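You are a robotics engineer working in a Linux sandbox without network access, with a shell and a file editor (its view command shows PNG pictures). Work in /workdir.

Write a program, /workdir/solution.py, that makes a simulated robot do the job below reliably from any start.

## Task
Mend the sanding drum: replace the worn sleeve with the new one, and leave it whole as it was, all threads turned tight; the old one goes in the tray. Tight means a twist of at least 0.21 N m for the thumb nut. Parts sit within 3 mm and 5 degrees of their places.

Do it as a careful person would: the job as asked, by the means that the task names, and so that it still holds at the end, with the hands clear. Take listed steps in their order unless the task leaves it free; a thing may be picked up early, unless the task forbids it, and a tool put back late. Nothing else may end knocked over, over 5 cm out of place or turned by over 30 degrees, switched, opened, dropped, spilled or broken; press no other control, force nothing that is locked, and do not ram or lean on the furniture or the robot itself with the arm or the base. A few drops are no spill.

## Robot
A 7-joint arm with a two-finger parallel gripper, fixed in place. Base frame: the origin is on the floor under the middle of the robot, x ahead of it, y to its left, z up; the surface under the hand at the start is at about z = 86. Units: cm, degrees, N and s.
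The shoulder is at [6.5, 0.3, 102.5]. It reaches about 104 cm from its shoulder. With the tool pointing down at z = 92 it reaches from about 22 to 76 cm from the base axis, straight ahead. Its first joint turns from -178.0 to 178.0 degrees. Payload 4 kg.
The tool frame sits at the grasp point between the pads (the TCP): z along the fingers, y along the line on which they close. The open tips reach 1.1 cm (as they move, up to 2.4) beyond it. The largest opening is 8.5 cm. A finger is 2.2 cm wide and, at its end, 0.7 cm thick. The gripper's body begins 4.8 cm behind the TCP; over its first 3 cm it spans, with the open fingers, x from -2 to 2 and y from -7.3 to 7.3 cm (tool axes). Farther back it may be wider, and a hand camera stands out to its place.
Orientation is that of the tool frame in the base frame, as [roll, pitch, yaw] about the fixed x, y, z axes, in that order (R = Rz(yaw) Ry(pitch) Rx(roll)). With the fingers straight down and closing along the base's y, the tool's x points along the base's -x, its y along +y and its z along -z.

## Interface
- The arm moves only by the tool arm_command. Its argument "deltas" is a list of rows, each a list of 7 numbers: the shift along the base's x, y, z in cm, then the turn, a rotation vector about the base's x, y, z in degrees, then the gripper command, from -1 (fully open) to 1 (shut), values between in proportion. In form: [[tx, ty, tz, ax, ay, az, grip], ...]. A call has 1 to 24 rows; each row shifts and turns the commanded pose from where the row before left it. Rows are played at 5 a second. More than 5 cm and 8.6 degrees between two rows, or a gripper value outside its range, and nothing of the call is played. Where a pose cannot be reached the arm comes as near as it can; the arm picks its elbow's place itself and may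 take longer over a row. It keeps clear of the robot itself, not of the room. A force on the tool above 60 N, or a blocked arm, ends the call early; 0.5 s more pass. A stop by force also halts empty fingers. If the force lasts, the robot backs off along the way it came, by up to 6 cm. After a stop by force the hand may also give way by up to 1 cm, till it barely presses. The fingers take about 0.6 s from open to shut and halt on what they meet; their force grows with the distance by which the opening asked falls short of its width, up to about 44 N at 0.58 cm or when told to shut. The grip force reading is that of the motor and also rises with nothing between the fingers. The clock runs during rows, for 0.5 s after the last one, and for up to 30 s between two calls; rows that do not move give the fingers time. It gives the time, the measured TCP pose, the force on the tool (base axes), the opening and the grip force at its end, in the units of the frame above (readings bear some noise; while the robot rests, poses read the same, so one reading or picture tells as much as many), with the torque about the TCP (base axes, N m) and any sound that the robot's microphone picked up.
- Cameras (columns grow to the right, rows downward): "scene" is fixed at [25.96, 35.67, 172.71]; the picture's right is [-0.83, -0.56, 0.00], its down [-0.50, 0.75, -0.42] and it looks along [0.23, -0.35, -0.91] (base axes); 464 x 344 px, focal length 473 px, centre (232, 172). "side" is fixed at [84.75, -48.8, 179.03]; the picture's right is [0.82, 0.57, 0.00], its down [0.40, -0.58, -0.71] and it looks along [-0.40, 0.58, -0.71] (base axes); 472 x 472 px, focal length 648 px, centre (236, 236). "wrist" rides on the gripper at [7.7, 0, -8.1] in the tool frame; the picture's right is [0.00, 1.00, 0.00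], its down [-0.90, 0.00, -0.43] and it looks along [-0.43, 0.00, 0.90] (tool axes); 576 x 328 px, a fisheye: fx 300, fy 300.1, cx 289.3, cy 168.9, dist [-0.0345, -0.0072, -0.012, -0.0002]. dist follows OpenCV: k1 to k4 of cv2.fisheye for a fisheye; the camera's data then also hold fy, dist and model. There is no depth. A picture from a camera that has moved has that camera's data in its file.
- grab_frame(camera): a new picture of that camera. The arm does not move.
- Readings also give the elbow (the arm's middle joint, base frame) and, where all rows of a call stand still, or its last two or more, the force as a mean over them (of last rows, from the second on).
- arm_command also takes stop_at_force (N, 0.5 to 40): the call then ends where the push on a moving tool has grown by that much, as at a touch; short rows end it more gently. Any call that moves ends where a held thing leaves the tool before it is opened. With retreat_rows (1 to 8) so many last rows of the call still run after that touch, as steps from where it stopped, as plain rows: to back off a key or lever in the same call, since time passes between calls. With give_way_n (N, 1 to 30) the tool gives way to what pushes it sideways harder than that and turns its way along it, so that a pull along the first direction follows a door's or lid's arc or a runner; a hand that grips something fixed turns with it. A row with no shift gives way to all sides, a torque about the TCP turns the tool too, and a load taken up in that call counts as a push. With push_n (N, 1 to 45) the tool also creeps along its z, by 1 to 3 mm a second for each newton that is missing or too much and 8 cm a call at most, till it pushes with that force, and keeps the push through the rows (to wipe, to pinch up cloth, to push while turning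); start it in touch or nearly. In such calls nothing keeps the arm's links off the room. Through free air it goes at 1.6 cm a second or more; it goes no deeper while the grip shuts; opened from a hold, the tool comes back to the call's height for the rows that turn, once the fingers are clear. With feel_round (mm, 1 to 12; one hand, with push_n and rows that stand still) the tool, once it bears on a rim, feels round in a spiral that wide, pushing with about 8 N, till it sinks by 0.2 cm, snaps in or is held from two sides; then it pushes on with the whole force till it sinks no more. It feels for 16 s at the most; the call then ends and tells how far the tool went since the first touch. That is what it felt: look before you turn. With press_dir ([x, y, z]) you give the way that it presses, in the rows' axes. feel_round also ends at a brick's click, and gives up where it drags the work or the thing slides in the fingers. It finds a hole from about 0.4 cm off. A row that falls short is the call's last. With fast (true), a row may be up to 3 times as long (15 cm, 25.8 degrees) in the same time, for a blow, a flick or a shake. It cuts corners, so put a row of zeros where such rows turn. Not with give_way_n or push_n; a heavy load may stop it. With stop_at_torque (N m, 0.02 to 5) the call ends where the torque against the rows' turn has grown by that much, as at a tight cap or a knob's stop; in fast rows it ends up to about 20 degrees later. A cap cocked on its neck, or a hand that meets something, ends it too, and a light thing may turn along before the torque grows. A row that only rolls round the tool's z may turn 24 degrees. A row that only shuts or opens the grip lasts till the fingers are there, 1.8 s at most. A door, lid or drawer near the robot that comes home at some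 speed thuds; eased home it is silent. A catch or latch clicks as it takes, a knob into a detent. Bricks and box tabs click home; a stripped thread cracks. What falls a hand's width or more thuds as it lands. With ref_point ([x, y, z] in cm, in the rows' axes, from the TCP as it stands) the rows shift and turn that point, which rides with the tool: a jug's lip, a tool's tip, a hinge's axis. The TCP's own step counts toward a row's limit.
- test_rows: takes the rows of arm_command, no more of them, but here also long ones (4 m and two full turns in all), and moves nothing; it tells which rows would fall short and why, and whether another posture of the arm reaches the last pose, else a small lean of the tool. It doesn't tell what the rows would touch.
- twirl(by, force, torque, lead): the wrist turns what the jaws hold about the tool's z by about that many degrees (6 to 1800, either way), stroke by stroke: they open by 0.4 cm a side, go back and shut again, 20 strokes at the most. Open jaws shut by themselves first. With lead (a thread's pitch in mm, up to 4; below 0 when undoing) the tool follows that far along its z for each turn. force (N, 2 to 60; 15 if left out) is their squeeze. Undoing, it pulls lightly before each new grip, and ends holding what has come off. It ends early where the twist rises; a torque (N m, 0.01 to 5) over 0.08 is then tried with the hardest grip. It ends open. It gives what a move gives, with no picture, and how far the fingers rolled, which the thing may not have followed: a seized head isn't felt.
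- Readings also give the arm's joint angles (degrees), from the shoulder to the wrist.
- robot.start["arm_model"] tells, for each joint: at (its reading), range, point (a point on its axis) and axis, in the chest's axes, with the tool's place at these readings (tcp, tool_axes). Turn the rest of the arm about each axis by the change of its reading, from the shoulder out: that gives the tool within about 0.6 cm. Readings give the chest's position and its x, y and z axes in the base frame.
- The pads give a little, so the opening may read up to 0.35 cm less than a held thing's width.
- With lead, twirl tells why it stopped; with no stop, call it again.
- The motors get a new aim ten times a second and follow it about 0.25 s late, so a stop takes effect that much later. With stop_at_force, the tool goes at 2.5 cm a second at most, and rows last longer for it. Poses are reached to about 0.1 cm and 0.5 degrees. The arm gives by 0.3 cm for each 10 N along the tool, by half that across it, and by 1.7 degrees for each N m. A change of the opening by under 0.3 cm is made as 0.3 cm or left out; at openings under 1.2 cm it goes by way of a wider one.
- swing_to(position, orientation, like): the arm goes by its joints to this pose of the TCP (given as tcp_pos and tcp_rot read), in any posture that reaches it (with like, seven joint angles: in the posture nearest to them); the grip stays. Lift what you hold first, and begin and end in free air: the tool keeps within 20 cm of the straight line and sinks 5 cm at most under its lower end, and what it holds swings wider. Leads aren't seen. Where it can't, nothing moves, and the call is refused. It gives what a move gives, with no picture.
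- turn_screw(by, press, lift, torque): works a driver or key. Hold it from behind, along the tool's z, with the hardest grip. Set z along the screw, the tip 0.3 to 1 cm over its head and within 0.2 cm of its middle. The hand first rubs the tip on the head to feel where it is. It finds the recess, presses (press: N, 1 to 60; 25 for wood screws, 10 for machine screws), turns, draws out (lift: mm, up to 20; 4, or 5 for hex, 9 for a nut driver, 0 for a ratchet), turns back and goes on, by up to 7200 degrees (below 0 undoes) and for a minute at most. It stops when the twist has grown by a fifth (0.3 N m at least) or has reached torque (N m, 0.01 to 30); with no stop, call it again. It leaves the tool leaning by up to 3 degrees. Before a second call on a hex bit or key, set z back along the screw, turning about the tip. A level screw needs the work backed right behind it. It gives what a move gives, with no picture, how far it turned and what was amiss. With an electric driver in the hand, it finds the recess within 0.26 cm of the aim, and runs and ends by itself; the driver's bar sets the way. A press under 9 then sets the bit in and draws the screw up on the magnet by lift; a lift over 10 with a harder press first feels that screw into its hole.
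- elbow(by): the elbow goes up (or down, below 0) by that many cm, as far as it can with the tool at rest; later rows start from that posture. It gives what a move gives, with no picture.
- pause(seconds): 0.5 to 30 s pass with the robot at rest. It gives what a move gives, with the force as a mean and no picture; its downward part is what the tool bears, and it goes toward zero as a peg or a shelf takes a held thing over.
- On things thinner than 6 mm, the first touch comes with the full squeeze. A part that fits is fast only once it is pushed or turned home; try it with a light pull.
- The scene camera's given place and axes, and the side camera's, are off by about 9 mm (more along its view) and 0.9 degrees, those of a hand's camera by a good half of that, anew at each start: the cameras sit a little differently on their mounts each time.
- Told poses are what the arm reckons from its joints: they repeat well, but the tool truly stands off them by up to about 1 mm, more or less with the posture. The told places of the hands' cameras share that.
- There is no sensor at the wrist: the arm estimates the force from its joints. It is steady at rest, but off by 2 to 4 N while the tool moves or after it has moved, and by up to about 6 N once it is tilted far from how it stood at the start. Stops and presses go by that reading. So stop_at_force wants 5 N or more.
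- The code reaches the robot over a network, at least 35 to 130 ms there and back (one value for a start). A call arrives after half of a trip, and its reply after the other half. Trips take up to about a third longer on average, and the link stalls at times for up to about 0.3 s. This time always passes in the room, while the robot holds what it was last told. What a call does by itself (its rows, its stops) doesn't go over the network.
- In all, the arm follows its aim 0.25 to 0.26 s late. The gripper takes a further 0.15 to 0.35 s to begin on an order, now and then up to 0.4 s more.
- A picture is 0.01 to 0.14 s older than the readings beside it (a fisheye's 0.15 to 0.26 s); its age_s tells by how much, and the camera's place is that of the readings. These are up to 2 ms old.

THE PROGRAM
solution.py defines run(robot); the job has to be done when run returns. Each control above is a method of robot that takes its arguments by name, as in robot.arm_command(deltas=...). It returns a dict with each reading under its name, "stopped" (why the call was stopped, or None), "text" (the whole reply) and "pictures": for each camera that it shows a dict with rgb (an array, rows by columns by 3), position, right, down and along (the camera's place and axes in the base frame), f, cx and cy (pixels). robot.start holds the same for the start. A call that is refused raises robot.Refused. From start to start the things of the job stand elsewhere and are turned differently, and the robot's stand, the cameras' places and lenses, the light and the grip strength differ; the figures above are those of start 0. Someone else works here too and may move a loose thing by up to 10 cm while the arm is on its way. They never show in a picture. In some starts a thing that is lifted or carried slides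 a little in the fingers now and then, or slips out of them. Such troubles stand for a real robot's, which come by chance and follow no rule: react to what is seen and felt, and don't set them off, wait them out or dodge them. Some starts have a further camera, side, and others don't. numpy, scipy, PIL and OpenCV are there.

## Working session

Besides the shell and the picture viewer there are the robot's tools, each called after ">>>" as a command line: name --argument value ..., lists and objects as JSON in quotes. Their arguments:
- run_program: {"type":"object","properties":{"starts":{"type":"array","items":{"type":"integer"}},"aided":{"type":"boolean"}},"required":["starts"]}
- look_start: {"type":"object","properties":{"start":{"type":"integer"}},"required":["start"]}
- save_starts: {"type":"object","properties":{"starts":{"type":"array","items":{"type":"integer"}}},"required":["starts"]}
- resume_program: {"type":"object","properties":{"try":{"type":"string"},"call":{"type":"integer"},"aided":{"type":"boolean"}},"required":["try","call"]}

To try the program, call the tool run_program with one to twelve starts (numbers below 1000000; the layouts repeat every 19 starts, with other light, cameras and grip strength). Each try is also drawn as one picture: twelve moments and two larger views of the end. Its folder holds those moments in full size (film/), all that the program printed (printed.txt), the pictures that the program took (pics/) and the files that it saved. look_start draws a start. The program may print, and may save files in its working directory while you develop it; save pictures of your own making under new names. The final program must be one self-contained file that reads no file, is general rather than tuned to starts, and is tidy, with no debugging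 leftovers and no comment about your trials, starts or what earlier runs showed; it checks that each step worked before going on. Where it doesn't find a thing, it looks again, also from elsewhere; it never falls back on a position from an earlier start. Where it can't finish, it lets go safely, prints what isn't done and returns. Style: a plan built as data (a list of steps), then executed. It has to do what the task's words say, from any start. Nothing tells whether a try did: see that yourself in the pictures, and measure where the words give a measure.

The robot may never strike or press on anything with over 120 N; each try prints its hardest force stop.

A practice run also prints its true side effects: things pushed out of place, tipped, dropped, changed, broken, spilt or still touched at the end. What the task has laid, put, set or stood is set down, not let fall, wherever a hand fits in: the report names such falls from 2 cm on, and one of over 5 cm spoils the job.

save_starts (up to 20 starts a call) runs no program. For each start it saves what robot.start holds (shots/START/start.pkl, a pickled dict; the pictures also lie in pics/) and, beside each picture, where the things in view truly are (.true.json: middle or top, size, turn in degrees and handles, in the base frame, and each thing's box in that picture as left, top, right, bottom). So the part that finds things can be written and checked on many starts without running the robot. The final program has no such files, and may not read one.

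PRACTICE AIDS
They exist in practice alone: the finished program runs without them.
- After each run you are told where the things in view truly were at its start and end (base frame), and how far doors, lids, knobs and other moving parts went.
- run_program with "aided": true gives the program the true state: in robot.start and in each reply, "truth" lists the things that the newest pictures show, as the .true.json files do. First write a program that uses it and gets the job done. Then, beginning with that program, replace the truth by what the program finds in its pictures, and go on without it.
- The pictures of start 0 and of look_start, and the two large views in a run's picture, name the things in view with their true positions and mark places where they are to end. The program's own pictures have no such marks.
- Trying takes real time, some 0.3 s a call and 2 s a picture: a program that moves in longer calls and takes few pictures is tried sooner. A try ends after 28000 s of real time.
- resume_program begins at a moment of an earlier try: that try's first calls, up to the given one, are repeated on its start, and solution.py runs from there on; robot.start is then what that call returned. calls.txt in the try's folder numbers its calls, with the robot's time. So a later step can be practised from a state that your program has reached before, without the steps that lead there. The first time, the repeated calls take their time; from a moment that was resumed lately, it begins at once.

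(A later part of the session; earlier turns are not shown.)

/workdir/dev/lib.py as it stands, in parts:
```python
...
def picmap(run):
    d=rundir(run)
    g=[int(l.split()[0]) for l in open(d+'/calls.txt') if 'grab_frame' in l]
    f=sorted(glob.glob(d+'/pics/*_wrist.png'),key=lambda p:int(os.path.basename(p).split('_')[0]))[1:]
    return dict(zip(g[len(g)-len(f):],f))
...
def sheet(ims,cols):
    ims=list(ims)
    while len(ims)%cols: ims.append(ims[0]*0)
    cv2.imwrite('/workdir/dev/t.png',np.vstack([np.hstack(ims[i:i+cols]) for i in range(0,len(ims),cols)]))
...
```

>>> run_program --starts '[124,125,126,127,128,129,130,131,132,133,134,135]'

```text
start 124: the program ran to its end; ended at 728 s after 358 calls; force stops 0; side effects: none; picture: runs/035_start124/film.png
truly, at the start (base frame, cm): new sleeve middle [59.3, 21.9, 88.5], turned -95.0 degrees; pressure plate middle [52.4, 8.0, 95.6], turned -90.0 degrees; blue collar middle [52.4, 8.0, 96.8], turned -90.0 degrees; thumb nut middle [52.4, 8.0, 98.3], turned -90.0 degrees; worn sleeve middle [52.4, 8.0, 92.5], turned -90.0 degrees; drum scrap top [46.6, 26.0, 86.4], turned -114.0 degrees; vice jaw middle [38.4, -15.0, 93.0], slid to 0.0 (shut 0.0, open 8.0); vice screw bar middle [30.9, -15.0, 90.6], turned to 0.0 degrees (shut 0.0, open 200.0); tray middle [46.6, 26.0, 87.2], turned -114.0 degrees; open wax tin middle [70.0, 0.0, 87.1], turned -90.0 degrees
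truly, at the end (base frame, cm): new sleeve middle [52.4, 8.0, 92.5], turned -64.0 degrees; pressure plate middle [52.4, 7.9, 95.6], turned -91.0 degrees; blue collar middle [52.5, 8.0, 96.8], turned -104.0 degrees; thumb nut middle [52.4, 8.0, 98.3], turned 123.0 degrees; worn sleeve middle [46.8, 26.2, 88.9], turned -68.0 degrees; drum scrap top [46.6, 26.0, 86.4], turned -114.0 degrees; vice jaw middle [38.4, -15.0, 93.0], slid to 0.0 (shut 0.0, open 8.0); tray middle [46.6, 26.0, 87.2], turned -114.0 degrees; open wax tin middle [70.0, 0.0, 87.1], turned -90.0 degrees; pencil middle [65.5, 23.0, 86.4], turned -85.0 degrees; vice screw bar middle [30.9, -15.0, 90.6], turned to 0.0 degrees (shut 0.0, open 200.0); sander switch middle [84.5, 5.0, 91.5], turned to -10.0 degrees (shut -10.0, open 10.0); sanding disc middle [87.6, 19.0, 99.0], turned to 0.0 degrees (shut 0.0, open 360.0)
truly, parts that move: vice jaw slides from 0 (shut) to 80 (open) mm: 0 at the start, 0 to 0 on the way, 0 at the end; vice screw bar turns from 0 (shut) to 200 (open) degrees: 0 at the start, 0 to 0 on the way, 0 at the end; sanding disc turns from 0 (shut) to 360 (open) degrees: 0 at the start, 0 to 0 on the way, 0 at the end; sander switch turns from -10 (shut) to 10 (open) degrees: -10 at the start, -10 to -10 on the way, -10 at the end
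The drum is mended.

start 125: the program ran to its end; ended at 814 s after 376 calls; force stops 0; side effects: none; picture: runs/035_start125/film.png
truly, at the start (base frame, cm): new sleeve middle [67.6, 14.7, 88.5], turned 17.0 degrees; pressure plate middle [57.4, 13.0, 95.6], turned -90.0 degrees; blue collar middle [57.4, 13.0, 96.8], turned -90.0 degrees; thumb nut middle [57.4, 13.0, 98.3], turned -90.0 degrees; worn sleeve middle [57.4, 13.0, 92.5], turned -90.0 degrees; drum scrap top [56.0, 28.4, 86.4], turned -83.0 degrees; tray middle [56.0, 28.4, 87.2], turned -83.0 degrees
truly, at the end (base frame, cm): new sleeve middle [57.4, 13.0, 92.5], turned -87.0 degrees; pressure plate middle [57.5, 13.0, 95.6], turned -98.0 degrees; blue collar middle [57.5, 13.0, 96.8], turned -30.0 degrees; thumb nut middle [57.4, 13.0, 98.3], turned 129.0 degrees; worn sleeve middle [56.2, 28.5, 88.9], turned 31.0 degrees; drum scrap top [56.0, 28.4, 86.4], turned -83.0 degrees; tray middle [56.0, 28.4, 87.2], turned -83.0 degrees; vice jaw middle [43.4, -10.0, 93.0], slid to 0.0 (shut 0.0, open 8.0); open wax tin middle [75.0, 5.0, 87.1], turned -90.0 degrees; pencil middle [70.5, 28.0, 86.4], turned -85.0 degrees; vice screw bar middle [35.9, -10.0, 90.6], turned to 0.0 degrees (shut 0.0, open 200.0); sander switch middle [89.5, 10.0, 91.5], turned to -10.0 degrees (shut -10.0, open 10.0); sanding disc middle [92.5, 24.0, 99.0], turned to 0.0 degrees (shut 0.0, open 360.0)
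truly, parts that move: vice jaw slides from 0 (shut) to 80 (open) mm: 0 at the start, 0 to 0 on the way, 0 at the end; vice screw bar turns from 0 (shut) to 200 (open) degrees: 0 at the start, 0 to 0 on the way, 0 at the end; sander switch turns from -10 (shut) to 10 (open) degrees: -10 at the start, -10 to -10 on the way, -10 at the end; sanding disc turns from 0 (shut) to 360 (open) degrees: 0 at the start, 0 to 0 on the way, 0 at the end
put back the pressure plate: the arm did not arrive (stopped in row 5: the held thing left the tool; the commanded pose is now the measured one)
The drum is mended.

start 126: the program ran to its end; ended at 690 s after 335 calls; force stops 0; side effects: none; picture: runs/035_start126/film.png
truly, at the start (base frame, cm): new sleeve middle [51.0, 28.4, 88.5], turned 92.0 degrees; pressure plate middle [52.4, 3.0, 95.6], turned -90.0 degrees; blue collar middle [52.4, 3.0, 96.8], turned -90.0 degrees; thumb nut middle [52.4, 3.0, 98.3], turned -90.0 degrees; worn sleeve middle [52.4, 3.0, 92.5], turned -90.0 degrees; drum scrap top [45.1, 17.1, 86.4], turned -82.0 degrees; vice jaw middle [38.4, -20.0, 93.0], slid to 0.0 (shut 0.0, open 8.0); vice screw bar middle [30.9, -20.0, 90.6], turned to 0.0 degrees (shut 0.0, open 200.0); tray middle [45.1, 17.1, 87.2], turned -82.0 degrees; open wax tin middle [70.0, -5.0, 87.1], turned -90.0 degrees; pencil middle [65.5, 18.0, 86.4], turned -85.0 degrees
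truly, at the end (base frame, cm): new sleeve middle [52.3, 3.0, 92.5], turned 3.0 degrees; pressure plate middle [52.3, 3.0, 95.6], turned -63.0 degrees; blue collar middle [52.4, 3.0, 96.8], turned -74.0 degrees; thumb nut middle [52.4, 3.0, 98.3], turned -139.0 degrees; worn sleeve middle [45.0, 17.2, 88.9], turned -85.0 degrees; drum scrap top [45.1, 17.1, 86.4], turned -82.0 degrees; tray middle [45.1, 17.1, 87.2], turned -82.0 degrees; vice jaw middle [38.4, -20.0, 93.0], slid to 0.0 (shut 0.0, open 8.0); open wax tin middle [70.0, -5.0, 87.1], turned -90.0 degrees; pencil middle [65.5, 18.0, 86.4], turned -85.0 degrees; vice screw bar middle [30.9, -20.0, 90.6], turned to 0.0 degrees (shut 0.0, open 200.0); sander switch middle [84.5, 0.0, 91.5], turned to -10.0 degrees (shut -10.0, open 10.0); sanding disc middle [87.6, 14.0, 99.0], turned to 0.0 degrees (shut 0.0, open 360.0)
truly, parts that move: vice jaw slides from 0 (shut) to 80 (open) mm: 0 at the start, 0 to 0 on the way, 0 at the end; vice screw bar turns from 0 (shut) to 200 (open) degrees: 0 at the start, 0 to 0 on the way, 0 at the end; sanding disc turns from 0 (shut) to 360 (open) degrees: 0 at the start, 0 to 0 on the way, 0 at the end; sander switch turns from -10 (shut) to 10 (open) degrees: -10 at the start, -10 to -10 on the way, -10 at the end
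The drum is mended.

start 127: the program ran to its end; ended at 718 s after 347 calls; force stops 0; side effects: none; picture: runs/035_start127/film.png
truly, at the start (base frame, cm): new sleeve middle [64.9, 38.2, 88.5], turned -168.0 degrees; pressure plate middle [62.4, 13.0, 95.6], turned -90.0 degrees; blue collar middle [62.4, 13.0, 96.8], turned -90.0 degrees; thumb nut middle [62.4, 13.0, 98.3], turned -90.0 degrees; worn sleeve middle [62.4, 13.0, 92.5], turned -90.0 degrees; drum scrap top [57.7, 26.5, 86.4], turned -93.0 degrees; tray middle [57.7, 26.5, 87.2], turned -93.0 degrees; vice jaw middle [48.4, -10.0, 93.0], slid to 0.0 (shut 0.0, open 8.0); vice screw bar middle [40.9, -10.0, 90.6], turned to 0.0 degrees (shut 0.0, open 200.0)
truly, at the end (base frame, cm): new sleeve middle [62.4, 13.0, 92.5], turned 120.0 degrees; pressure plate middle [62.5, 13.0, 95.6], turned -101.0 degrees; blue collar middle [62.5, 13.0, 96.8], turned -92.0 degrees; thumb nut middle [62.4, 13.0, 98.3], turned 139.0 degrees; worn sleeve middle [57.7, 26.7, 88.9], turned -91.0 degrees; drum scrap top [57.7, 26.5, 86.4], turned -93.0 degrees; tray middle [57.7, 26.5, 87.2], turned -93.0 degrees; vice jaw middle [48.4, -10.0, 93.0], slid to 0.0 (shut 0.0, open 8.0); open wax tin middle [80.0, 5.0, 87.1], turned -90.0 degrees; pencil middle [75.5, 28.0, 86.4], turned -85.0 degrees; vice screw bar middle [40.9, -10.0, 90.6], turned to 0.0 degrees (shut 0.0, open 200.0); sander switch middle [94.5, 10.0, 91.5], turned to -10.0 degrees (shut -10.0, open 10.0); sanding disc middle [97.6, 24.0, 99.0], turned to 0.0 degrees (shut 0.0, open 360.0)
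truly, parts that move: vice jaw slides from 0 (shut) to 80 (open) mm: 0 at the start, 0 to 0 on the way, 0 at the end; vice screw bar turns from 0 (shut) to 200 (open) degrees: 0 at the start, 0 to 0 on the way, 0 at the end; sander switch turns from -10 (shut) to 10 (open) degrees: -10 at the start, -10 to -10 on the way, -10 at the end; sanding disc turns from 0 (shut) to 360 (open) degrees: 0 at the start, 0 to 0 on the way, 0 at the end
The drum is mended.

start 128: the program ran to its end; ended at 851 s after 407 calls; force stops 0; side effects: none; picture: runs/035_start128/film.png
truly, at the start (base frame, cm): new sleeve middle [68.9, 8.5, 88.5], turned -140.0 degrees; pressure plate middle [62.4, -2.0, 95.6], turned -90.0 degrees; blue collar middle [62.4, -2.0, 96.8], turned -90.0 degrees; thumb nut middle [62.4, -2.0, 98.3], turned -90.0 degrees; worn sleeve middle [62.4, -2.0, 92.5], turned -90.0 degrees; drum scrap top [56.5, 10.0, 86.4], turned -75.0 degrees; vice jaw middle [48.4, -25.0, 93.0], slid to 0.0 (shut 0.0, open 8.0); vice screw bar middle [40.9, -25.0, 90.6], turned to 0.0 degrees (shut 0.0, open 200.0); tray middle [56.5, 10.0, 87.2], turned -75.0 degrees
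truly, at the end (base frame, cm): new sleeve middle [62.4, -2.0, 92.5], turned -134.0 degrees; pressure plate middle [62.4, -2.0, 95.6], turned -90.0 degrees; blue collar middle [62.4, -2.0, 96.8], turned -88.0 degrees; thumb nut middle [62.4, -2.0, 98.3], turned -1.0 degrees; worn sleeve middle [56.6, 9.9, 88.9], turned -73.0 degrees; drum scrap top [56.5, 10.0, 86.4], turned -75.0 degrees; tray middle [56.5, 10.0, 87.2], turned -75.0 degrees; vice jaw middle [48.4, -25.0, 93.0], slid to 0.0 (shut 0.0, open 8.0); open wax tin middle [80.0, -10.0, 87.1], turned -90.0 degrees; pencil middle [75.5, 13.0, 86.4], turned -85.0 degrees; vice screw bar middle [40.9, -25.0, 90.6], turned to 0.0 degrees (shut 0.0, open 200.0); sander switch middle [94.5, -5.0, 91.5], turned to -10.0 degrees (shut -10.0, open 10.0); sanding disc middle [97.6, 9.0, 99.0], turned to 0.0 degrees (shut 0.0, open 360.0)
truly, parts that move: vice jaw slides from 0 (shut) to 80 (open) mm: 0 at the start, 0 to 0 on the way, 0 at the end; vice screw bar turns from 0 (shut) to 200 (open) degrees: 0 at the start, 0 to 0 on the way, 0 at the end; sanding disc turns from 0 (shut) to 360 (open) degrees: 0 at the start, 0 to 0 on the way, 0 at the end; sander switch turns from -10 (shut) to 10 (open) degrees: -10 at the start, -10 to -10 on the way, -10 at the end
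start the thumb nut on its thread: the arm did not arrive (stopped in row 8: the held thing left the tool; the commanded pose is now the measured one)
start the thumb nut on its thread: the arm did not arrive (stopped in row 5: the held thing left the tool; the commanded pose is now the measured one)
start the thumb nut on its thread: the fingers did not close on the thumb nut
The drum is mended.

start 129: the program ran to its end; ended at 997 s after 462 calls; force stops 0; side effects: none; picture: runs/035_start129/film.png
truly, at the start (base frame, cm): new sleeve middle [56.5, 39.5, 88.5], turned 159.0 degrees; pressure plate middle [52.4, 13.0, 95.6], turned -90.0 degrees; blue collar middle [52.4, 13.0, 96.8], turned -90.0 degrees; thumb nut middle [52.4, 13.0, 98.3], turned -90.0 degrees; worn sleeve middle [52.4, 13.0, 92.5], turned -90.0 degrees; drum scrap top [45.8, 28.6, 86.4], turned -97.0 degrees; vice jaw middle [38.4, -10.0, 93.0], slid to 0.0 (shut 0.0, open 8.0); vice screw bar middle [30.9, -10.0, 90.6], turned to 0.0 degrees (shut 0.0, open 200.0); tray middle [45.8, 28.6, 87.2], turned -97.0 degrees; open wax tin middle [70.0, 5.0, 87.1], turned -90.0 degrees
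truly, at the end (base frame, cm): new sleeve middle [52.4, 13.0, 92.5], turned 111.0 degrees; pressure plate middle [52.5, 13.0, 95.6], turned 104.0 degrees; blue collar middle [52.5, 13.0, 96.8], turned -140.0 degrees; thumb nut middle [52.4, 13.0, 98.3], turned -6.0 degrees; worn sleeve middle [45.9, 28.7, 88.9], turned -100.0 degrees; drum scrap top [45.9, 28.6, 86.4], turned -97.0 degrees; tray middle [45.9, 28.6, 87.2], turned -97.0 degrees; vice jaw middle [38.4, -10.0, 93.0], slid to 0.0 (shut 0.0, open 8.0); open wax tin middle [70.1, 5.1, 87.1], turned -90.0 degrees; pencil middle [65.5, 28.0, 86.4], turned -85.0 degrees; vice screw bar middle [30.9, -10.0, 90.6], turned to 0.0 degrees (shut 0.0, open 200.0); sander switch middle [84.5, 10.0, 91.5], turned to -10.0 degrees (shut -10.0, open 10.0); sanding disc middle [87.6, 24.0, 99.0], turned to 0.0 degrees (shut 0.0, open 360.0)
truly, parts that move: vice jaw slides from 0 (shut) to 80 (open) mm: 0 at the start, 0 to 0 on the way, 0 at the end; vice screw bar turns from 0 (shut) to 200 (open) degrees: 0 at the start, 0 to 0 on the way, 0 at the end; sander switch turns from -10 (shut) to 10 (open) degrees: -10 at the start, -10 to -10 on the way, -10 at the end; sanding disc turns from 0 (shut) to 360 (open) degrees: 0 at the start, 0 to 0 on the way, 0 at the end
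take off the blue collar: the arm did not arrive (stopped in row 5: the held thing left the tool; the commanded pose is now the measured one)
put back the pressure plate: the arm did not arrive (stopped in row 10: the held thing left the tool; the commanded pose is now the measured one)
put back the pressure plate: the arm did not arrive (stopped in row 10: the held thing left the tool; the commanded pose is now the measured one)
The drum is mended.

start 130: the program ran to its end; ended at 888 s after 435 calls; force stops 0; side effects: none; picture: runs/035_start130/film.png
truly, at the start (base frame, cm): new sleeve middle [54.1, 23.0, 88.5], turned -104.0 degrees; pressure plate middle [47.4, 13.0, 95.6], turned -90.0 degrees; blue collar middle [47.4, 13.0, 96.8], turned -90.0 degrees; thumb nut middle [47.4, 13.0, 98.3], turned -90.0 degrees; worn sleeve middle [47.4, 13.0, 92.5], turned -90.0 degrees; drum scrap top [42.5, 25.6, 86.4], turned -75.0 degrees; tray middle [42.5, 25.6, 87.2], turned -75.0 degrees; pencil middle [60.5, 28.0, 86.4], turned -85.0 degrees; pine offcut middle [62.0, 45.0, 87.0], turned -80.0 degrees
truly, at the end (base frame, cm): new sleeve middle [47.4, 13.0, 92.5], turned 0.0 degrees; pressure plate middle [47.4, 13.0, 95.6], turned -103.0 degrees; blue collar middle [47.4, 13.0, 96.8], turned -119.0 degrees; thumb nut middle [47.4, 13.0, 98.3], turned -36.0 degrees; worn sleeve middle [42.4, 25.6, 88.9], turned -87.0 degrees; drum scrap top [42.5, 25.6, 86.4], turned -75.0 degrees; tray middle [42.5, 25.6, 87.2], turned -75.0 degrees; vice jaw middle [33.4, -10.0, 93.0], slid to 0.0 (shut 0.0, open 8.0); open wax tin middle [65.0, 5.0, 87.1], turned -90.0 degrees; pencil middle [60.5, 28.0, 86.4], turned -85.0 degrees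; vice screw bar middle [25.9, -10.0, 90.6], turned to 0.0 degrees (shut 0.0, open 200.0); sander switch middle [79.5, 10.0, 91.5], turned to -10.0 degrees (shut -10.0, open 10.0); sanding disc middle [82.6, 24.0, 99.0], turned to 0.0 degrees (shut 0.0, open 360.0)
truly, parts that move: sanding disc turns from 0 (shut) to 360 (open) degrees: 0 at the start, 0 to 0 on the way, 0 at the end; vice jaw slides from 0 (shut) to 80 (open) mm: 0 at the start, 0 to 0 on the way, 0 at the end; vice screw bar turns from 0 (shut) to 200 (open) degrees: 0 at the start, 0 to 0 on the way, 0 at the end; sander switch turns from -10 (shut) to 10 (open) degrees: -10 at the start, -10 to -10 on the way, -10 at the end
take off the pressure plate: the arm did not arrive (stopped in row 3: the held thing left the tool; the commanded pose is now the measured one)
put on the new sleeve: the new sleeve is no longer where it was
put back the pressure plate: the arm did not arrive (stopped in row 5: the held thing left the tool; the commanded pose is now the measured one)
The drum is mended.

start 131: the program ran to its end; ended at 852 s after 386 calls; force stops 0; side effects: none; picture: runs/035_start131/film.png
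truly, at the start (base frame, cm): new sleeve middle [58.2, 19.8, 88.5], turned 176.0 degrees; pressure plate middle [52.4, 8.0, 95.6], turned -90.0 degrees; blue collar middle [52.4, 8.0, 96.8], turned -90.0 degrees; thumb nut middle [52.4, 8.0, 98.3], turned -90.0 degrees; worn sleeve middle [52.4, 8.0, 92.5], turned -90.0 degrees; drum scrap top [49.2, 31.2, 86.4], turned -84.0 degrees; vice jaw middle [38.4, -15.0, 93.0], slid to 0.0 (shut 0.0, open 8.0); vice screw bar middle [30.9, -15.0, 90.6], turned to 0.0 degrees (shut 0.0, open 200.0)
truly, at the end (base frame, cm): new sleeve middle [52.4, 8.0, 92.5], turned -165.0 degrees; pressure plate middle [52.4, 8.0, 95.6], turned 107.0 degrees; blue collar middle [52.5, 8.0, 96.8], turned -154.0 degrees; thumb nut middle [52.4, 8.0, 98.3], turned 171.0 degrees; worn sleeve middle [49.3, 31.1, 88.9], turned -80.0 degrees; drum scrap top [49.2, 31.2, 86.4], turned -84.0 degrees; vice jaw middle [38.4, -15.0, 93.0], slid to 0.0 (shut 0.0, open 8.0); open wax tin middle [70.0, 0.0, 87.1], turned -90.0 degrees; pencil middle [65.5, 23.0, 86.4], turned -85.0 degrees; tray middle [49.2, 31.2, 87.2], turned -84.0 degrees; vice screw bar middle [30.9, -15.0, 90.6], turned to 0.0 degrees (shut 0.0, open 200.0); sander switch middle [84.5, 5.0, 91.5], turned to -10.0 degrees (shut -10.0, open 10.0); sanding disc middle [87.6, 19.0, 99.0], turned to 0.0 degrees (shut 0.0, open 360.0)
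truly, parts that move: vice jaw slides from 0 (shut) to 80 (open) mm: 0 at the start, 0 to 0 on the way, 0 at the end; vice screw bar turns from 0 (shut) to 200 (open) degrees: 0 at the start, 0 to 0 on the way, 0 at the end; sanding disc turns from 0 (shut) to 360 (open) degrees: 0 at the start, 0 to 0 on the way, 0 at the end; sander switch turns from -10 (shut) to 10 (open) degrees: -10 at the start, -10 to -10 on the way, -10 at the end
put back the pressure plate: the arm did not arrive (stopped in row 10: the held thing left the tool; the commanded pose is now the measured one)
The drum is mended.

start 132: the program ran to its end; ended at 732 s after 352 calls; force stops 0; side effects: none; picture: runs/035_start132/film.png
truly, at the start (base frame, cm): new sleeve middle [66.5, 22.4, 88.5], turned -17.0 degrees; pressure plate middle [62.4, 8.0, 95.6], turned -90.0 degrees; blue collar middle [62.4, 8.0, 96.8], turned -90.0 degrees; thumb nut middle [62.4, 8.0, 98.3], turned -90.0 degrees; worn sleeve middle [62.4, 8.0, 92.5], turned -90.0 degrees; drum scrap top [55.3, 17.6, 86.4], turned -81.0 degrees; tray middle [55.3, 17.6, 87.2], turned -81.0 degrees
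truly, at the end (base frame, cm): new sleeve middle [62.4, 8.0, 92.5], turned 32.0 degrees; pressure plate middle [62.5, 8.0, 95.6], turned -165.0 degrees; blue collar middle [62.5, 8.0, 96.8], turned -92.0 degrees; thumb nut middle [62.4, 8.0, 98.3], turned 158.0 degrees; worn sleeve middle [55.4, 17.7, 88.9], turned -113.0 degrees; drum scrap top [55.3, 17.6, 86.4], turned -81.0 degrees; tray middle [55.3, 17.6, 87.2], turned -81.0 degrees; vice jaw middle [48.4, -15.0, 93.0], slid to 0.0 (shut 0.0, open 8.0); open wax tin middle [80.0, 0.0, 87.1], turned -90.0 degrees; pencil middle [75.5, 23.0, 86.4], turned -85.0 degrees; vice screw bar middle [40.9, -15.0, 90.6], turned to 0.0 degrees (shut 0.0, open 200.0); sander switch middle [94.5, 5.0, 91.5], turned to -10.0 degrees (shut -10.0, open 10.0); sanding disc middle [97.6, 19.0, 99.0], turned to 0.0 degrees (shut 0.0, open 360.0)
truly, parts that move: vice jaw slides from 0 (shut) to 80 (open) mm: 0 at the start, 0 to 0 on the way, 0 at the end; vice screw bar turns from 0 (shut) to 200 (open) degrees: 0 at the start, 0 to 0 on the way, 0 at the end; sander switch turns from -10 (shut) to 10 (open) degrees: -10 at the start, -10 to -10 on the way, -10 at the end; sanding disc turns from 0 (shut) to 360 (open) degrees: 0 at the start, 0 to 0 on the way, 0 at the end
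The drum is mended.

start 133: the program ran to its end; ended at 708 s after 342 calls; force stops 0; side effects: none; picture: runs/035_start133/film.png
truly, at the start (base frame, cm): new sleeve middle [58.3, 21.5, 88.5], turned -117.0 degrees; pressure plate middle [52.4, 8.0, 95.6], turned -90.0 degrees; blue collar middle [52.4, 8.0, 96.8], turned -90.0 degrees; thumb nut middle [52.4, 8.0, 98.3], turned -90.0 degrees; worn sleeve middle [52.4, 8.0, 92.5], turned -90.0 degrees; drum scrap top [45.7, 23.3, 86.4], turned -92.0 degrees; vice jaw middle [38.4, -15.0, 93.0], slid to 0.0 (shut 0.0, open 8.0); vice screw bar middle [30.9, -15.0, 90.6], turned to 0.0 degrees (shut 0.0, open 200.0)
truly, at the end (base frame, cm): new sleeve middle [52.4, 8.0, 92.5], turned -85.0 degrees; pressure plate middle [52.3, 8.0, 95.6], turned -91.0 degrees; blue collar middle [52.4, 8.0, 96.8], turned -91.0 degrees; thumb nut middle [52.4, 8.0, 98.3], turned -145.0 degrees; worn sleeve middle [45.8, 23.1, 88.9], turned -85.0 degrees; drum scrap top [45.7, 23.3, 86.4], turned -92.0 degrees; tray middle [45.7, 23.3, 87.2], turned -92.0 degrees; vice jaw middle [38.4, -15.0, 93.0], slid to 0.0 (shut 0.0, open 8.0); open wax tin middle [70.0, 0.0, 87.1], turned -90.0 degrees; pencil middle [65.5, 23.0, 86.4], turned -85.0 degrees; vice screw bar middle [30.9, -15.0, 90.6], turned to 0.0 degrees (shut 0.0, open 200.0); sander switch middle [84.5, 5.0, 91.5], turned to -10.0 degrees (shut -10.0, open 10.0); sanding disc middle [87.6, 19.0, 99.0], turned to 0.0 degrees (shut 0.0, open 360.0)
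truly, parts that move: vice jaw slides from 0 (shut) to 80 (open) mm: 0 at the start, 0 to 0 on the way, 0 at the end; vice screw bar turns from 0 (shut) to 200 (open) degrees: 0 at the start, 0 to 0 on the way, 0 at the end; sanding disc turns from 0 (shut) to 360 (open) degrees: 0 at the start, 0 to 0 on the way, 0 at the end; sander switch turns from -10 (shut) to 10 (open) degrees: -10 at the start, -10 to -10 on the way, -10 at the end
The drum is mended.

start 134: the program ran to its end; ended at 724 s after 339 calls; force stops 0; side effects: none; picture: runs/035_start134/film.png
truly, at the start (base frame, cm): new sleeve middle [57.6, 21.3, 88.5], turned -60.0 degrees; pressure plate middle [52.4, 13.0, 95.6], turned -90.0 degrees; blue collar middle [52.4, 13.0, 96.8], turned -90.0 degrees; thumb nut middle [52.4, 13.0, 98.3], turned -90.0 degrees; worn sleeve middle [52.4, 13.0, 92.5], turned -90.0 degrees; drum scrap top [44.8, 22.4, 86.4], turned -89.0 degrees; vice jaw middle [38.4, -10.0, 93.0], slid to 0.0 (shut 0.0, open 8.0); vice screw bar middle [30.9, -10.0, 90.6], turned to 0.0 degrees (shut 0.0, open 200.0); tray middle [44.8, 22.4, 87.2], turned -89.0 degrees; open wax tin middle [70.0, 5.0, 87.1], turned -90.0 degrees
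truly, at the end (base frame, cm): new sleeve middle [52.4, 13.0, 92.5], turned -126.0 degrees; pressure plate middle [52.5, 13.0, 95.6], turned -97.0 degrees; blue collar middle [52.4, 13.0, 96.8], turned -94.0 degrees; thumb nut middle [52.4, 13.0, 98.3], turned -18.0 degrees; worn sleeve middle [45.0, 22.5, 88.9], turned -75.0 degrees; drum scrap top [44.8, 22.4, 86.4], turned -89.0 degrees; tray middle [44.8, 22.4, 87.2], turned -89.0 degrees; vice jaw middle [38.4, -10.0, 93.0], slid to 0.0 (shut 0.0, open 8.0); open wax tin middle [70.0, 5.0, 87.1], turned -90.0 degrees; pencil middle [65.5, 28.0, 86.4], turned -85.0 degrees; vice screw bar middle [30.9, -10.0, 90.6], turned to 0.0 degrees (shut 0.0, open 200.0); sander switch middle [84.5, 10.0, 91.5], turned to -10.0 degrees (shut -10.0, open 10.0); sanding disc middle [87.6, 24.0, 99.0], turned to 0.0 degrees (shut 0.0, open 360.0)
truly, parts that move: vice jaw slides from 0 (shut) to 80 (open) mm: 0 at the start, 0 to 0 on the way, 0 at the end; vice screw bar turns from 0 (shut) to 200 (open) degrees: 0 at the start, 0 to 0 on the way, 0 at the end; sander switch turns from -10 (shut) to 10 (open) degrees: -10 at the start, -10 to -10 on the way, -10 at the end; sanding disc turns from 0 (shut) to 360 (open) degrees: 0 at the start, 0 to 0 on the way, 0 at the end
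The drum is mended.

start 135: the program ran to its end; ended at 719 s after 339 calls; force stops 0; side effects: none; picture: runs/035_start135/film.png
truly, at the start (base frame, cm): new sleeve middle [54.1, 12.4, 88.5], turned 177.0 degrees; pressure plate middle [62.4, 3.0, 95.6], turned -90.0 degrees; blue collar middle [62.4, 3.0, 96.8], turned -90.0 degrees; thumb nut middle [62.4, 3.0, 98.3], turned -90.0 degrees; worn sleeve middle [62.4, 3.0, 92.5], turned -90.0 degrees; drum scrap top [65.7, 17.9, 86.4], turned -67.0 degrees; vice screw bar middle [40.9, -20.0, 90.6], turned to 0.0 degrees (shut 0.0, open 200.0); vice jaw middle [48.4, -20.0, 93.0], slid to 0.0 (shut 0.0, open 8.0)
truly, at the end (base frame, cm): new sleeve middle [62.4, 3.0, 92.5], turned -165.0 degrees; pressure plate middle [62.4, 3.0, 95.6], turned -90.0 degrees; blue collar middle [62.4, 2.9, 96.8], turned -90.0 degrees; thumb nut middle [62.4, 3.0, 98.3], turned -151.0 degrees; worn sleeve middle [65.7, 17.8, 88.9], turned -76.0 degrees; drum scrap top [65.7, 17.9, 86.4], turned -67.0 degrees; tray middle [65.7, 17.9, 87.2], turned -67.0 degrees; vice jaw middle [48.4, -20.0, 93.0], slid to 0.0 (shut 0.0, open 8.0); open wax tin middle [80.0, -5.0, 87.1], turned -90.0 degrees; pencil middle [75.5, 18.0, 86.4], turned -85.0 degrees; vice screw bar middle [40.9, -20.0, 90.6], turned to 0.0 degrees (shut 0.0, open 200.0); sander switch middle [94.5, 0.0, 91.5], turned to -10.0 degrees (shut -10.0, open 10.0); sanding disc middle [97.6, 14.0, 99.0], turned to 0.0 degrees (shut 0.0, open 360.0)
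truly, parts that move: vice screw bar turns from 0 (shut) to 200 (open) degrees: 0 at the start, 0 to 0 on the way, 0 at the end; vice jaw slides from 0 (shut) to 80 (open) mm: 0 at the start, 0 to 0 on the way, 0 at the end; sanding disc turns from 0 (shut) to 360 (open) degrees: 0 at the start, 0 to 0 on the way, 0 at the end; sander switch turns from -10 (shut) to 10 (open) degrees: -10 at the start, -10 to -10 on the way, -10 at the end
The drum is mended.
```

View /workdir/runs/035_start128/film.png

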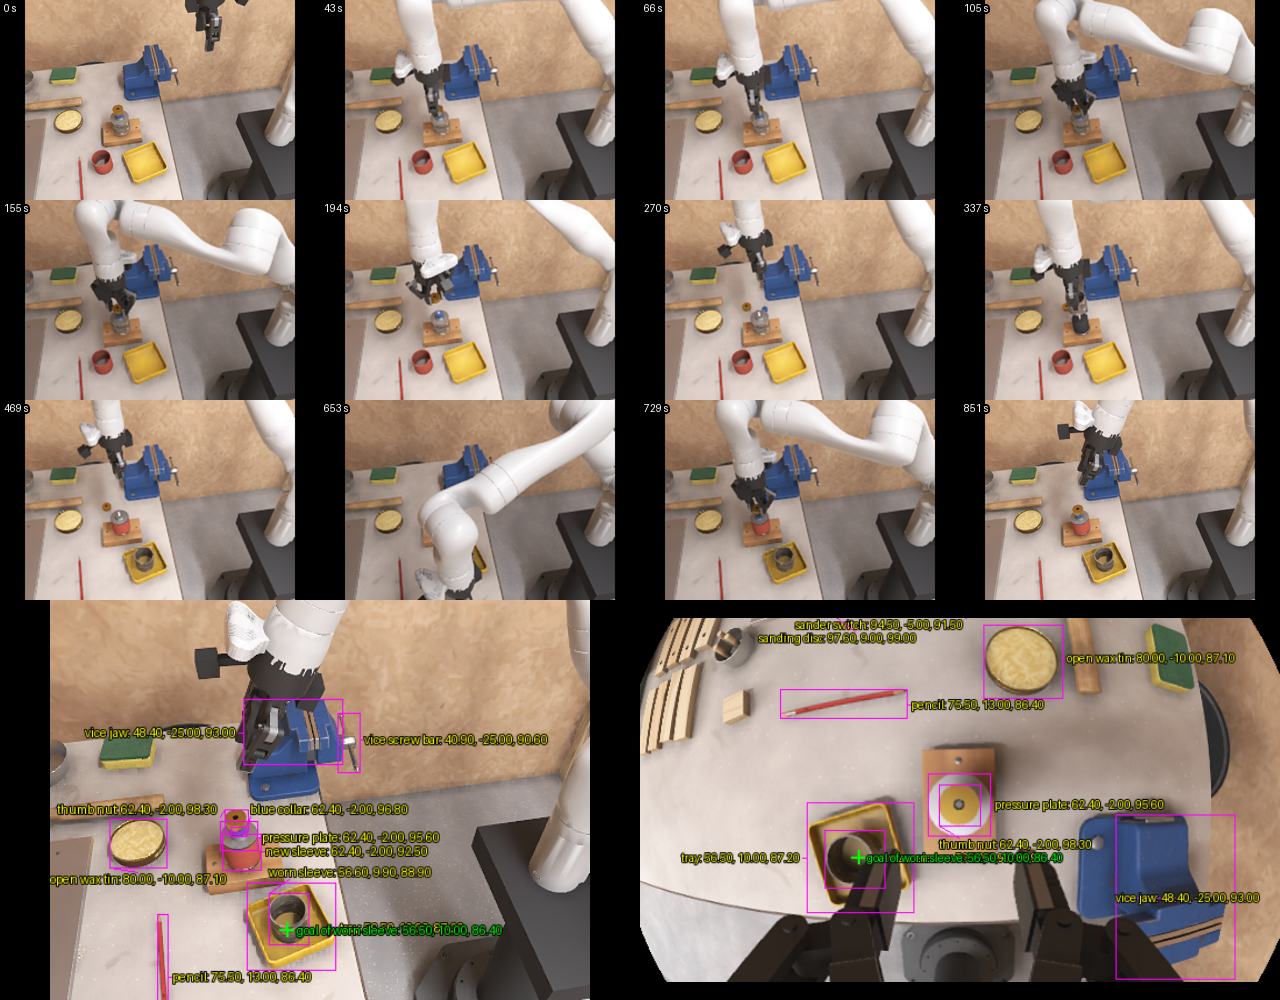

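View /workdir/runs/035_start129/film.png

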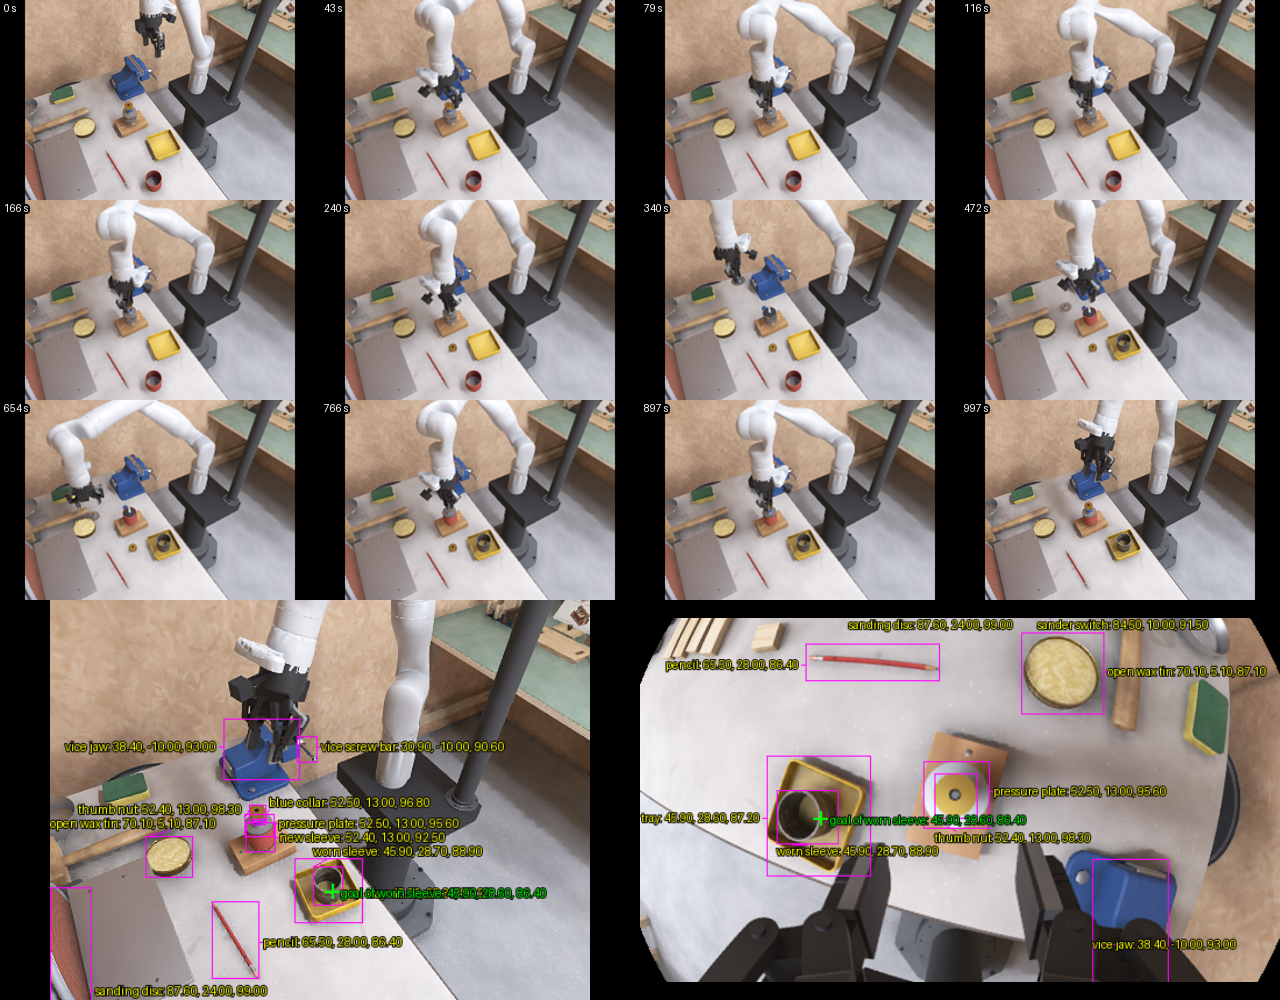

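```bash
cd /workdir && cat dev/measure.py; sed -n 255,345p runs/035_start128/calls.txt | cut -c1-150; for s in 124 125 126 127 128 129 130 131 132 133 134 135; do tail -1 runs/035_start$s/calls.txt | cut -c1-80; done
```

```text
def run(robot):
    arm = Arm(robot)
    def nut():
        T = [t for t in robot.grab_frame(camera="wrist")["truth"] if t["name"] == "thumb nut"]
        return T[0]
    n = nut(); axis = np.array(n["centre"][:2]); y0 = n["yaw"]
    h = arm.azimuth(axis)
    arm.go(np.array([*axis, TRAVEL]), h, 0)
    arm.fingers(NUT.width + PLAY)
    arm.go_exactly(np.array([*axis, SPINDLE_TOP + 3.8]), h, 0)
    place = grip_place(NUT, upright(axis, NUT.seat), 0, 0)
    arm.lower(place[2], pace=0.4)
    for held, levels in (False, (0.04, 0.07, 0.1, 0.13, 0.16, 0.2, 0.25, 0.3)), (True, (0.15, 0.2, 0.25, 0.3, 0.35, 0.4, 0.45, 0.5, 0.55, 0.6)):
        out = []
        for level in levels:
            arm.fingers(NUT.width + 1.1)
            arm.roll(h + 30, place)
            if held: arm.fingers(NUT.width - NUT.squeeze)
            s = arm.roll(h - 30, step=3, stop_at_torque=level)
            out.append(f"{level}:{'stop' if s else 'NO'}@{h + 30 - arm.heading:.0f}" + (f"(nut {wrapped(nut()['yaw'] - y0):.0f}, {arm.grip_force:.0f}N)" if held else ""))
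        print("held" if held else "empty", *out)
    arm.fingers(NUT.width + PLAY)
255 492.0 s arm_command
256 497.3 s arm_command
257 497.4 s grab_frame
258 498.8 s arm_command
259 502.9 s arm_command
260 503.2 s grab_frame
261 504.9 s arm_command
262 505.1 s grab_frame
263 506.7 s arm_command
264 506.8 s grab_frame
265 509.1 s arm_command
266 510.8 s arm_command
267 512.0 s arm_command
268 516.5 s arm_command
269 516.6 s grab_frame
270 524.8 s arm_command
271 526.2 s arm_command
272 531.5 s arm_command
273 531.6 s grab_frame
274 534.0 s arm_command
275 535.1 s arm_command
276 539.3 s arm_command
277 541.0 s arm_command
278 542.6 s arm_command
279 544.2 s arm_command
280 545.8 s arm_command
281 547.5 s arm_command
282 552.9 s arm_command
283 554.2 s arm_command
284 554.3 s grab_frame
285 558.7 s arm_command
286 563.8 s arm_command
287 563.9 s grab_frame
288 566.0 s arm_command
289 567.2 s arm_command
290 571.4 s arm_command
291 573.1 s arm_command
292 579.1 s arm_command
293 580.8 s arm_command
294 581.9 s arm_command
295 584.8 s arm_command
296 587.0 s arm_command
297 592.1 s arm_command
298 592.1 s grab_frame
299 598.9 s arm_command
300 601.9 s arm_command
301 607.2 s arm_command
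302 607.2 s grab_frame
303 609.5 s arm_command
304 610.7 s arm_command
305 614.9 s arm_command
306 616.9 s arm_command
307 618.4 s arm_command
308 621.4 s arm_command
309 625.3 s arm_command
310 630.7 s arm_command
311 632.2 s arm_command
312 633.4 s arm_command
313 637.3 s arm_command
314 638.6 s arm_command
315 640.2 s arm_command
316 642.5 s arm_command
317 643.6 s arm_command
318 645.9 s arm_command
319 647.5 s arm_command
320 652.8 s arm_command
321 652.9 s grab_frame
322 654.3 s arm_command
323 658.4 s arm_command
324 658.5 s grab_frame
325 660.2 s arm_command
326 660.2 s grab_frame
327 662.1 s arm_command
328 662.1 s grab_frame
329 665.0 s arm_command
330 669.1 s arm_command
331 669.1 s grab_frame
332 671.0 s arm_command
333 672.6 s arm_command
334 672.6 s grab_frame
335 675.0 s arm_command
336 676.4 s arm_command
337 683.9 s arm_command
338 685.6 s arm_command
339 687.1 s arm_command
340 688.7 s arm_command
341 693.6 s arm_command
342 693.7 s grab_frame
343 695.3 s arm_command
344 696.8 s arm_command
345 698.4 s arm_command
358 728.3 s grab_frame
376 814.3 s grab_frame
335 690.5 s grab_frame
347 717.7 s grab_frame
407 850.5 s grab_frame
462 997.3 s grab_frame
435 887.5 s grab_frame
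386 852.3 s grab_frame
352 732.1 s grab_frame
342 708.0 s grab_frame
339 723.8 s grab_frame
339 719.3 s grab_frame
```

```bash
cd /workdir/dev && python3 - <<'E'
from lib import *
pm=picmap('035_start128')
ims=[]
for n in (269,273,284,287,298,302):
    im=cv2.imread(pm[n]); cv2.putText(im,str(n),(60,20),0,0.7,(0,255,255),2); ims.append(im)
sheet(ims,2)
E
cd /workdir && cat old/solution_035_final.py dev/measure.py > solution.py
```

```text
(no output)
```

View /workdir/dev/t.png

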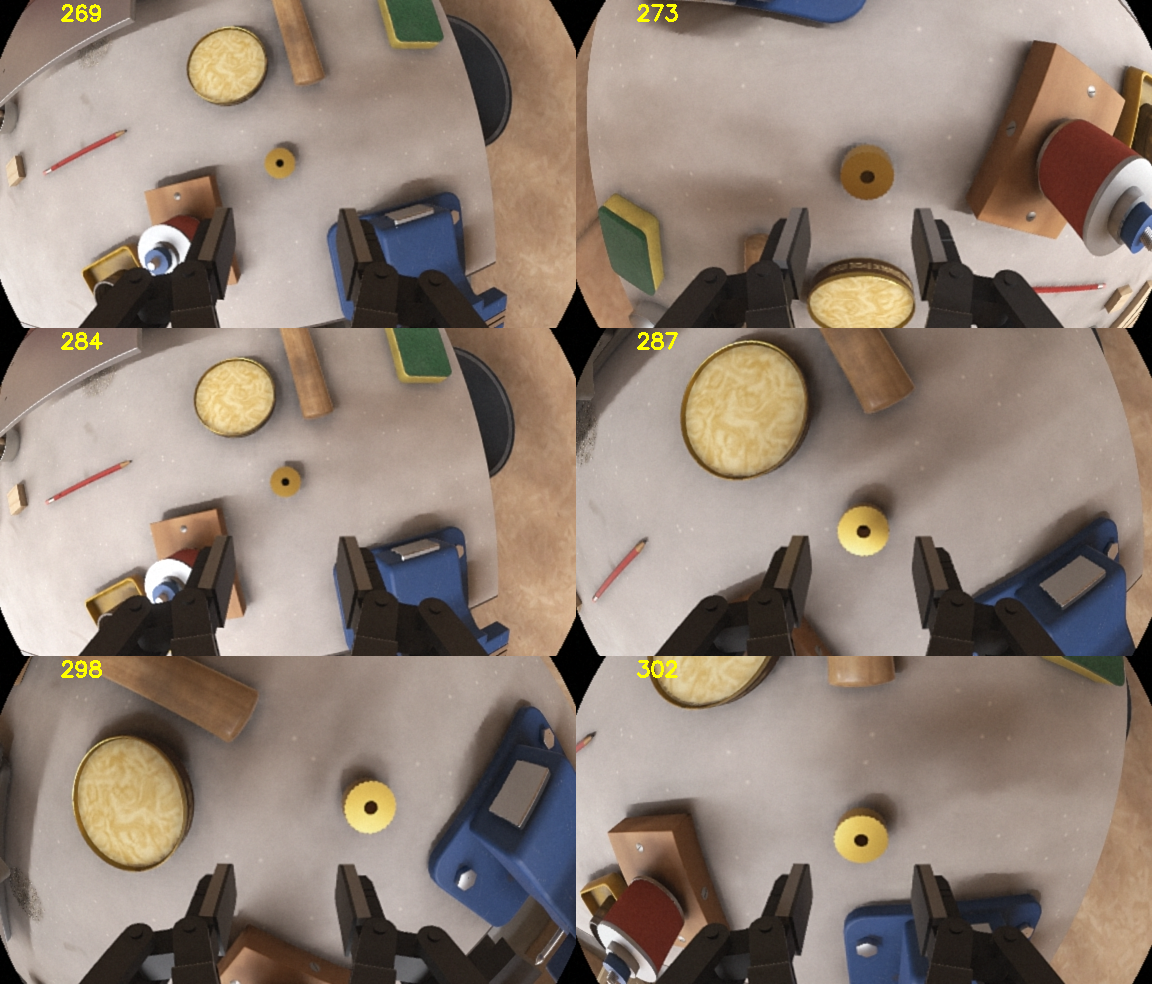

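>>> resume_program --try "035_start128" --call 407 --aided true

```text
start 128: the program crashed; ended at 937 s after 45 calls; force stops 0; side effects: none; picture: runs/036_start128/film.png
truly, at the start (base frame, cm): new sleeve middle [68.9, 8.5, 88.5], turned -140.0 degrees; pressure plate middle [62.4, -2.0, 95.6], turned -90.0 degrees; blue collar middle [62.4, -2.0, 96.8], turned -90.0 degrees; thumb nut middle [62.4, -2.0, 98.3], turned -90.0 degrees; worn sleeve middle [62.4, -2.0, 92.5], turned -90.0 degrees; drum scrap top [56.5, 10.0, 86.4], turned -75.0 degrees; vice jaw middle [48.4, -25.0, 93.0], slid to 0.0 (shut 0.0, open 8.0); vice screw bar middle [40.9, -25.0, 90.6], turned to 0.0 degrees (shut 0.0, open 200.0); tray middle [56.5, 10.0, 87.2], turned -75.0 degrees
truly, at the end (base frame, cm): new sleeve middle [62.4, -2.0, 92.5], turned -134.0 degrees; pressure plate middle [62.4, -2.0, 95.6], turned -90.0 degrees; blue collar middle [62.4, -2.0, 96.8], turned -88.0 degrees; thumb nut middle [62.4, -2.0, 98.3], turned 0.0 degrees; worn sleeve middle [56.6, 9.9, 88.9], turned -73.0 degrees; drum scrap top [56.5, 10.0, 86.4], turned -75.0 degrees; tray middle [56.5, 10.0, 87.2], turned -75.0 degrees; open wax tin middle [80.0, -10.0, 87.1], turned -90.0 degrees; pencil middle [75.5, 13.0, 86.4], turned -85.0 degrees; vice jaw middle [48.4, -25.0, 93.0], slid to 0.0 (shut 0.0, open 8.0); vice screw bar middle [40.9, -25.0, 90.6], turned to 0.0 degrees (shut 0.0, open 200.0); pine offcut middle [77.0, 30.0, 87.0], turned -80.0 degrees; finishing sponge middle [83.0, -33.0, 87.6]; wooden mallet middle [91.0, -18.0, 89.0], turned 2.0 degrees
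truly, parts that move: vice jaw slides from 0 (shut) to 80 (open) mm: 0 at the start, 0 to 0 on the way, 0 at the end; vice screw bar turns from 0 (shut) to 200 (open) degrees: 0 at the start, 0 to 0 on the way, 0 at the end; sander switch turns from -10 (shut) to 10 (open) degrees: -10 at the start, -10 to -10 on the way, -10 at the end; sanding disc turns from 0 (shut) to 360 (open) degrees: 0 at the start, 0 to 0 on the way, 0 at the end
empty 0.04:NO@60 0.07:NO@60 0.1:stop@1 0.13:NO@60 0.16:stop@7 0.2:NO@60 0.25:NO@60 0.3:NO@60
Traceback (most recent call last):
  File "solution.py", line 1653, in run
    arm.roll(h + 30, place)
    ~~~~~~~~^^^^^^^^^^^^^^^
  File "solution.py", line 790, in roll
    return self.play([square] + [row] * count + [[0] * 6] * 2, **options)
           ~~~~~~~~~^^^^^^^^^^^^^^^^^^^^^^^^^^^^^^^^^^^^^^^^^^^^^^^^^^^^^
  File "solution.py", line 718, in play
    reply = self.took(self.robot.arm_command(deltas=[[*row, grip] for row in chunk.tolist()], **options))
                      ~~~~~~~~~~~~~~~~~~~~~~^^^^^^^^^^^^^^^^^^^^^^^^^^^^^^^^^^^^^^^^^^^^^^^^^^^^^^^^^^^^
Refused: row 2 steps farther than a row can; nothing moved
```

>>> resume_program --try "035_start133" --call 342 --aided true

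```text
start 133: the program ran to its end; ended at 848 s after 76 calls; force stops 0; side effects: none; picture: runs/037_start133/film.png
truly, at the start (base frame, cm): new sleeve middle [58.3, 21.5, 88.5], turned -117.0 degrees; pressure plate middle [52.4, 8.0, 95.6], turned -90.0 degrees; blue collar middle [52.4, 8.0, 96.8], turned -90.0 degrees; thumb nut middle [52.4, 8.0, 98.3], turned -90.0 degrees; worn sleeve middle [52.4, 8.0, 92.5], turned -90.0 degrees; drum scrap top [45.7, 23.3, 86.4], turned -92.0 degrees; vice jaw middle [38.4, -15.0, 93.0], slid to 0.0 (shut 0.0, open 8.0); vice screw bar middle [30.9, -15.0, 90.6], turned to 0.0 degrees (shut 0.0, open 200.0)
truly, at the end (base frame, cm): new sleeve middle [52.4, 8.0, 92.5], turned -85.0 degrees; pressure plate middle [52.3, 8.0, 95.6], turned -91.0 degrees; blue collar middle [52.4, 8.0, 96.8], turned -91.0 degrees; thumb nut middle [52.4, 8.0, 98.3], turned -147.0 degrees; worn sleeve middle [45.8, 23.1, 88.9], turned -85.0 degrees; drum scrap top [45.7, 23.3, 86.4], turned -92.0 degrees; tray middle [45.7, 23.3, 87.2], turned -92.0 degrees; open wax tin middle [70.0, 0.0, 87.1], turned -90.0 degrees; pencil middle [65.5, 23.0, 86.4], turned -85.0 degrees; vice jaw middle [38.4, -15.0, 93.0], slid to 0.0 (shut 0.0, open 8.0); vice screw bar middle [30.9, -15.0, 90.6], turned to 0.0 degrees (shut 0.0, open 200.0); sanding disc middle [87.6, 19.0, 99.0], turned to 0.0 degrees (shut 0.0, open 360.0); pine offcut middle [67.0, 40.0, 87.0], turned -80.0 degrees; finishing sponge middle [73.0, -23.0, 87.6]; wooden mallet middle [81.0, -8.0, 89.0], turned 2.0 degrees
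truly, parts that move: vice jaw slides from 0 (shut) to 80 (open) mm: 0 at the start, 0 to 0 on the way, 0 at the end; vice screw bar turns from 0 (shut) to 200 (open) degrees: 0 at the start, 0 to 0 on the way, 0 at the end; sanding disc turns from 0 (shut) to 360 (open) degrees: 0 at the start, 0 to 0 on the way, 0 at the end; sander switch turns from -10 (shut) to 10 (open) degrees: -10 at the start, -10 to -10 on the way, -10 at the end
empty 0.04:stop@23 0.07:stop@6 0.1:NO@60 0.13:NO@60 0.16:NO@60 0.2:NO@60 0.25:NO@60 0.3:NO@60
held 0.15:stop@1(nut 0, 38N) 0.2:stop@-0(nut 0, 38N) 0.25:stop@0(nut 0, 38N) 0.3:stop@0(nut 0, 38N) 0.35:stop@0(nut 0, 37N) 0.4:stop@0(nut 0, 38N) 0.45:stop@21(nut 0, 36N) 0.5:stop@22(nut -1, 34N) 0.55:stop@23(nut -1, 33N) 0.6:stop@24(nut -2, 33N)
```

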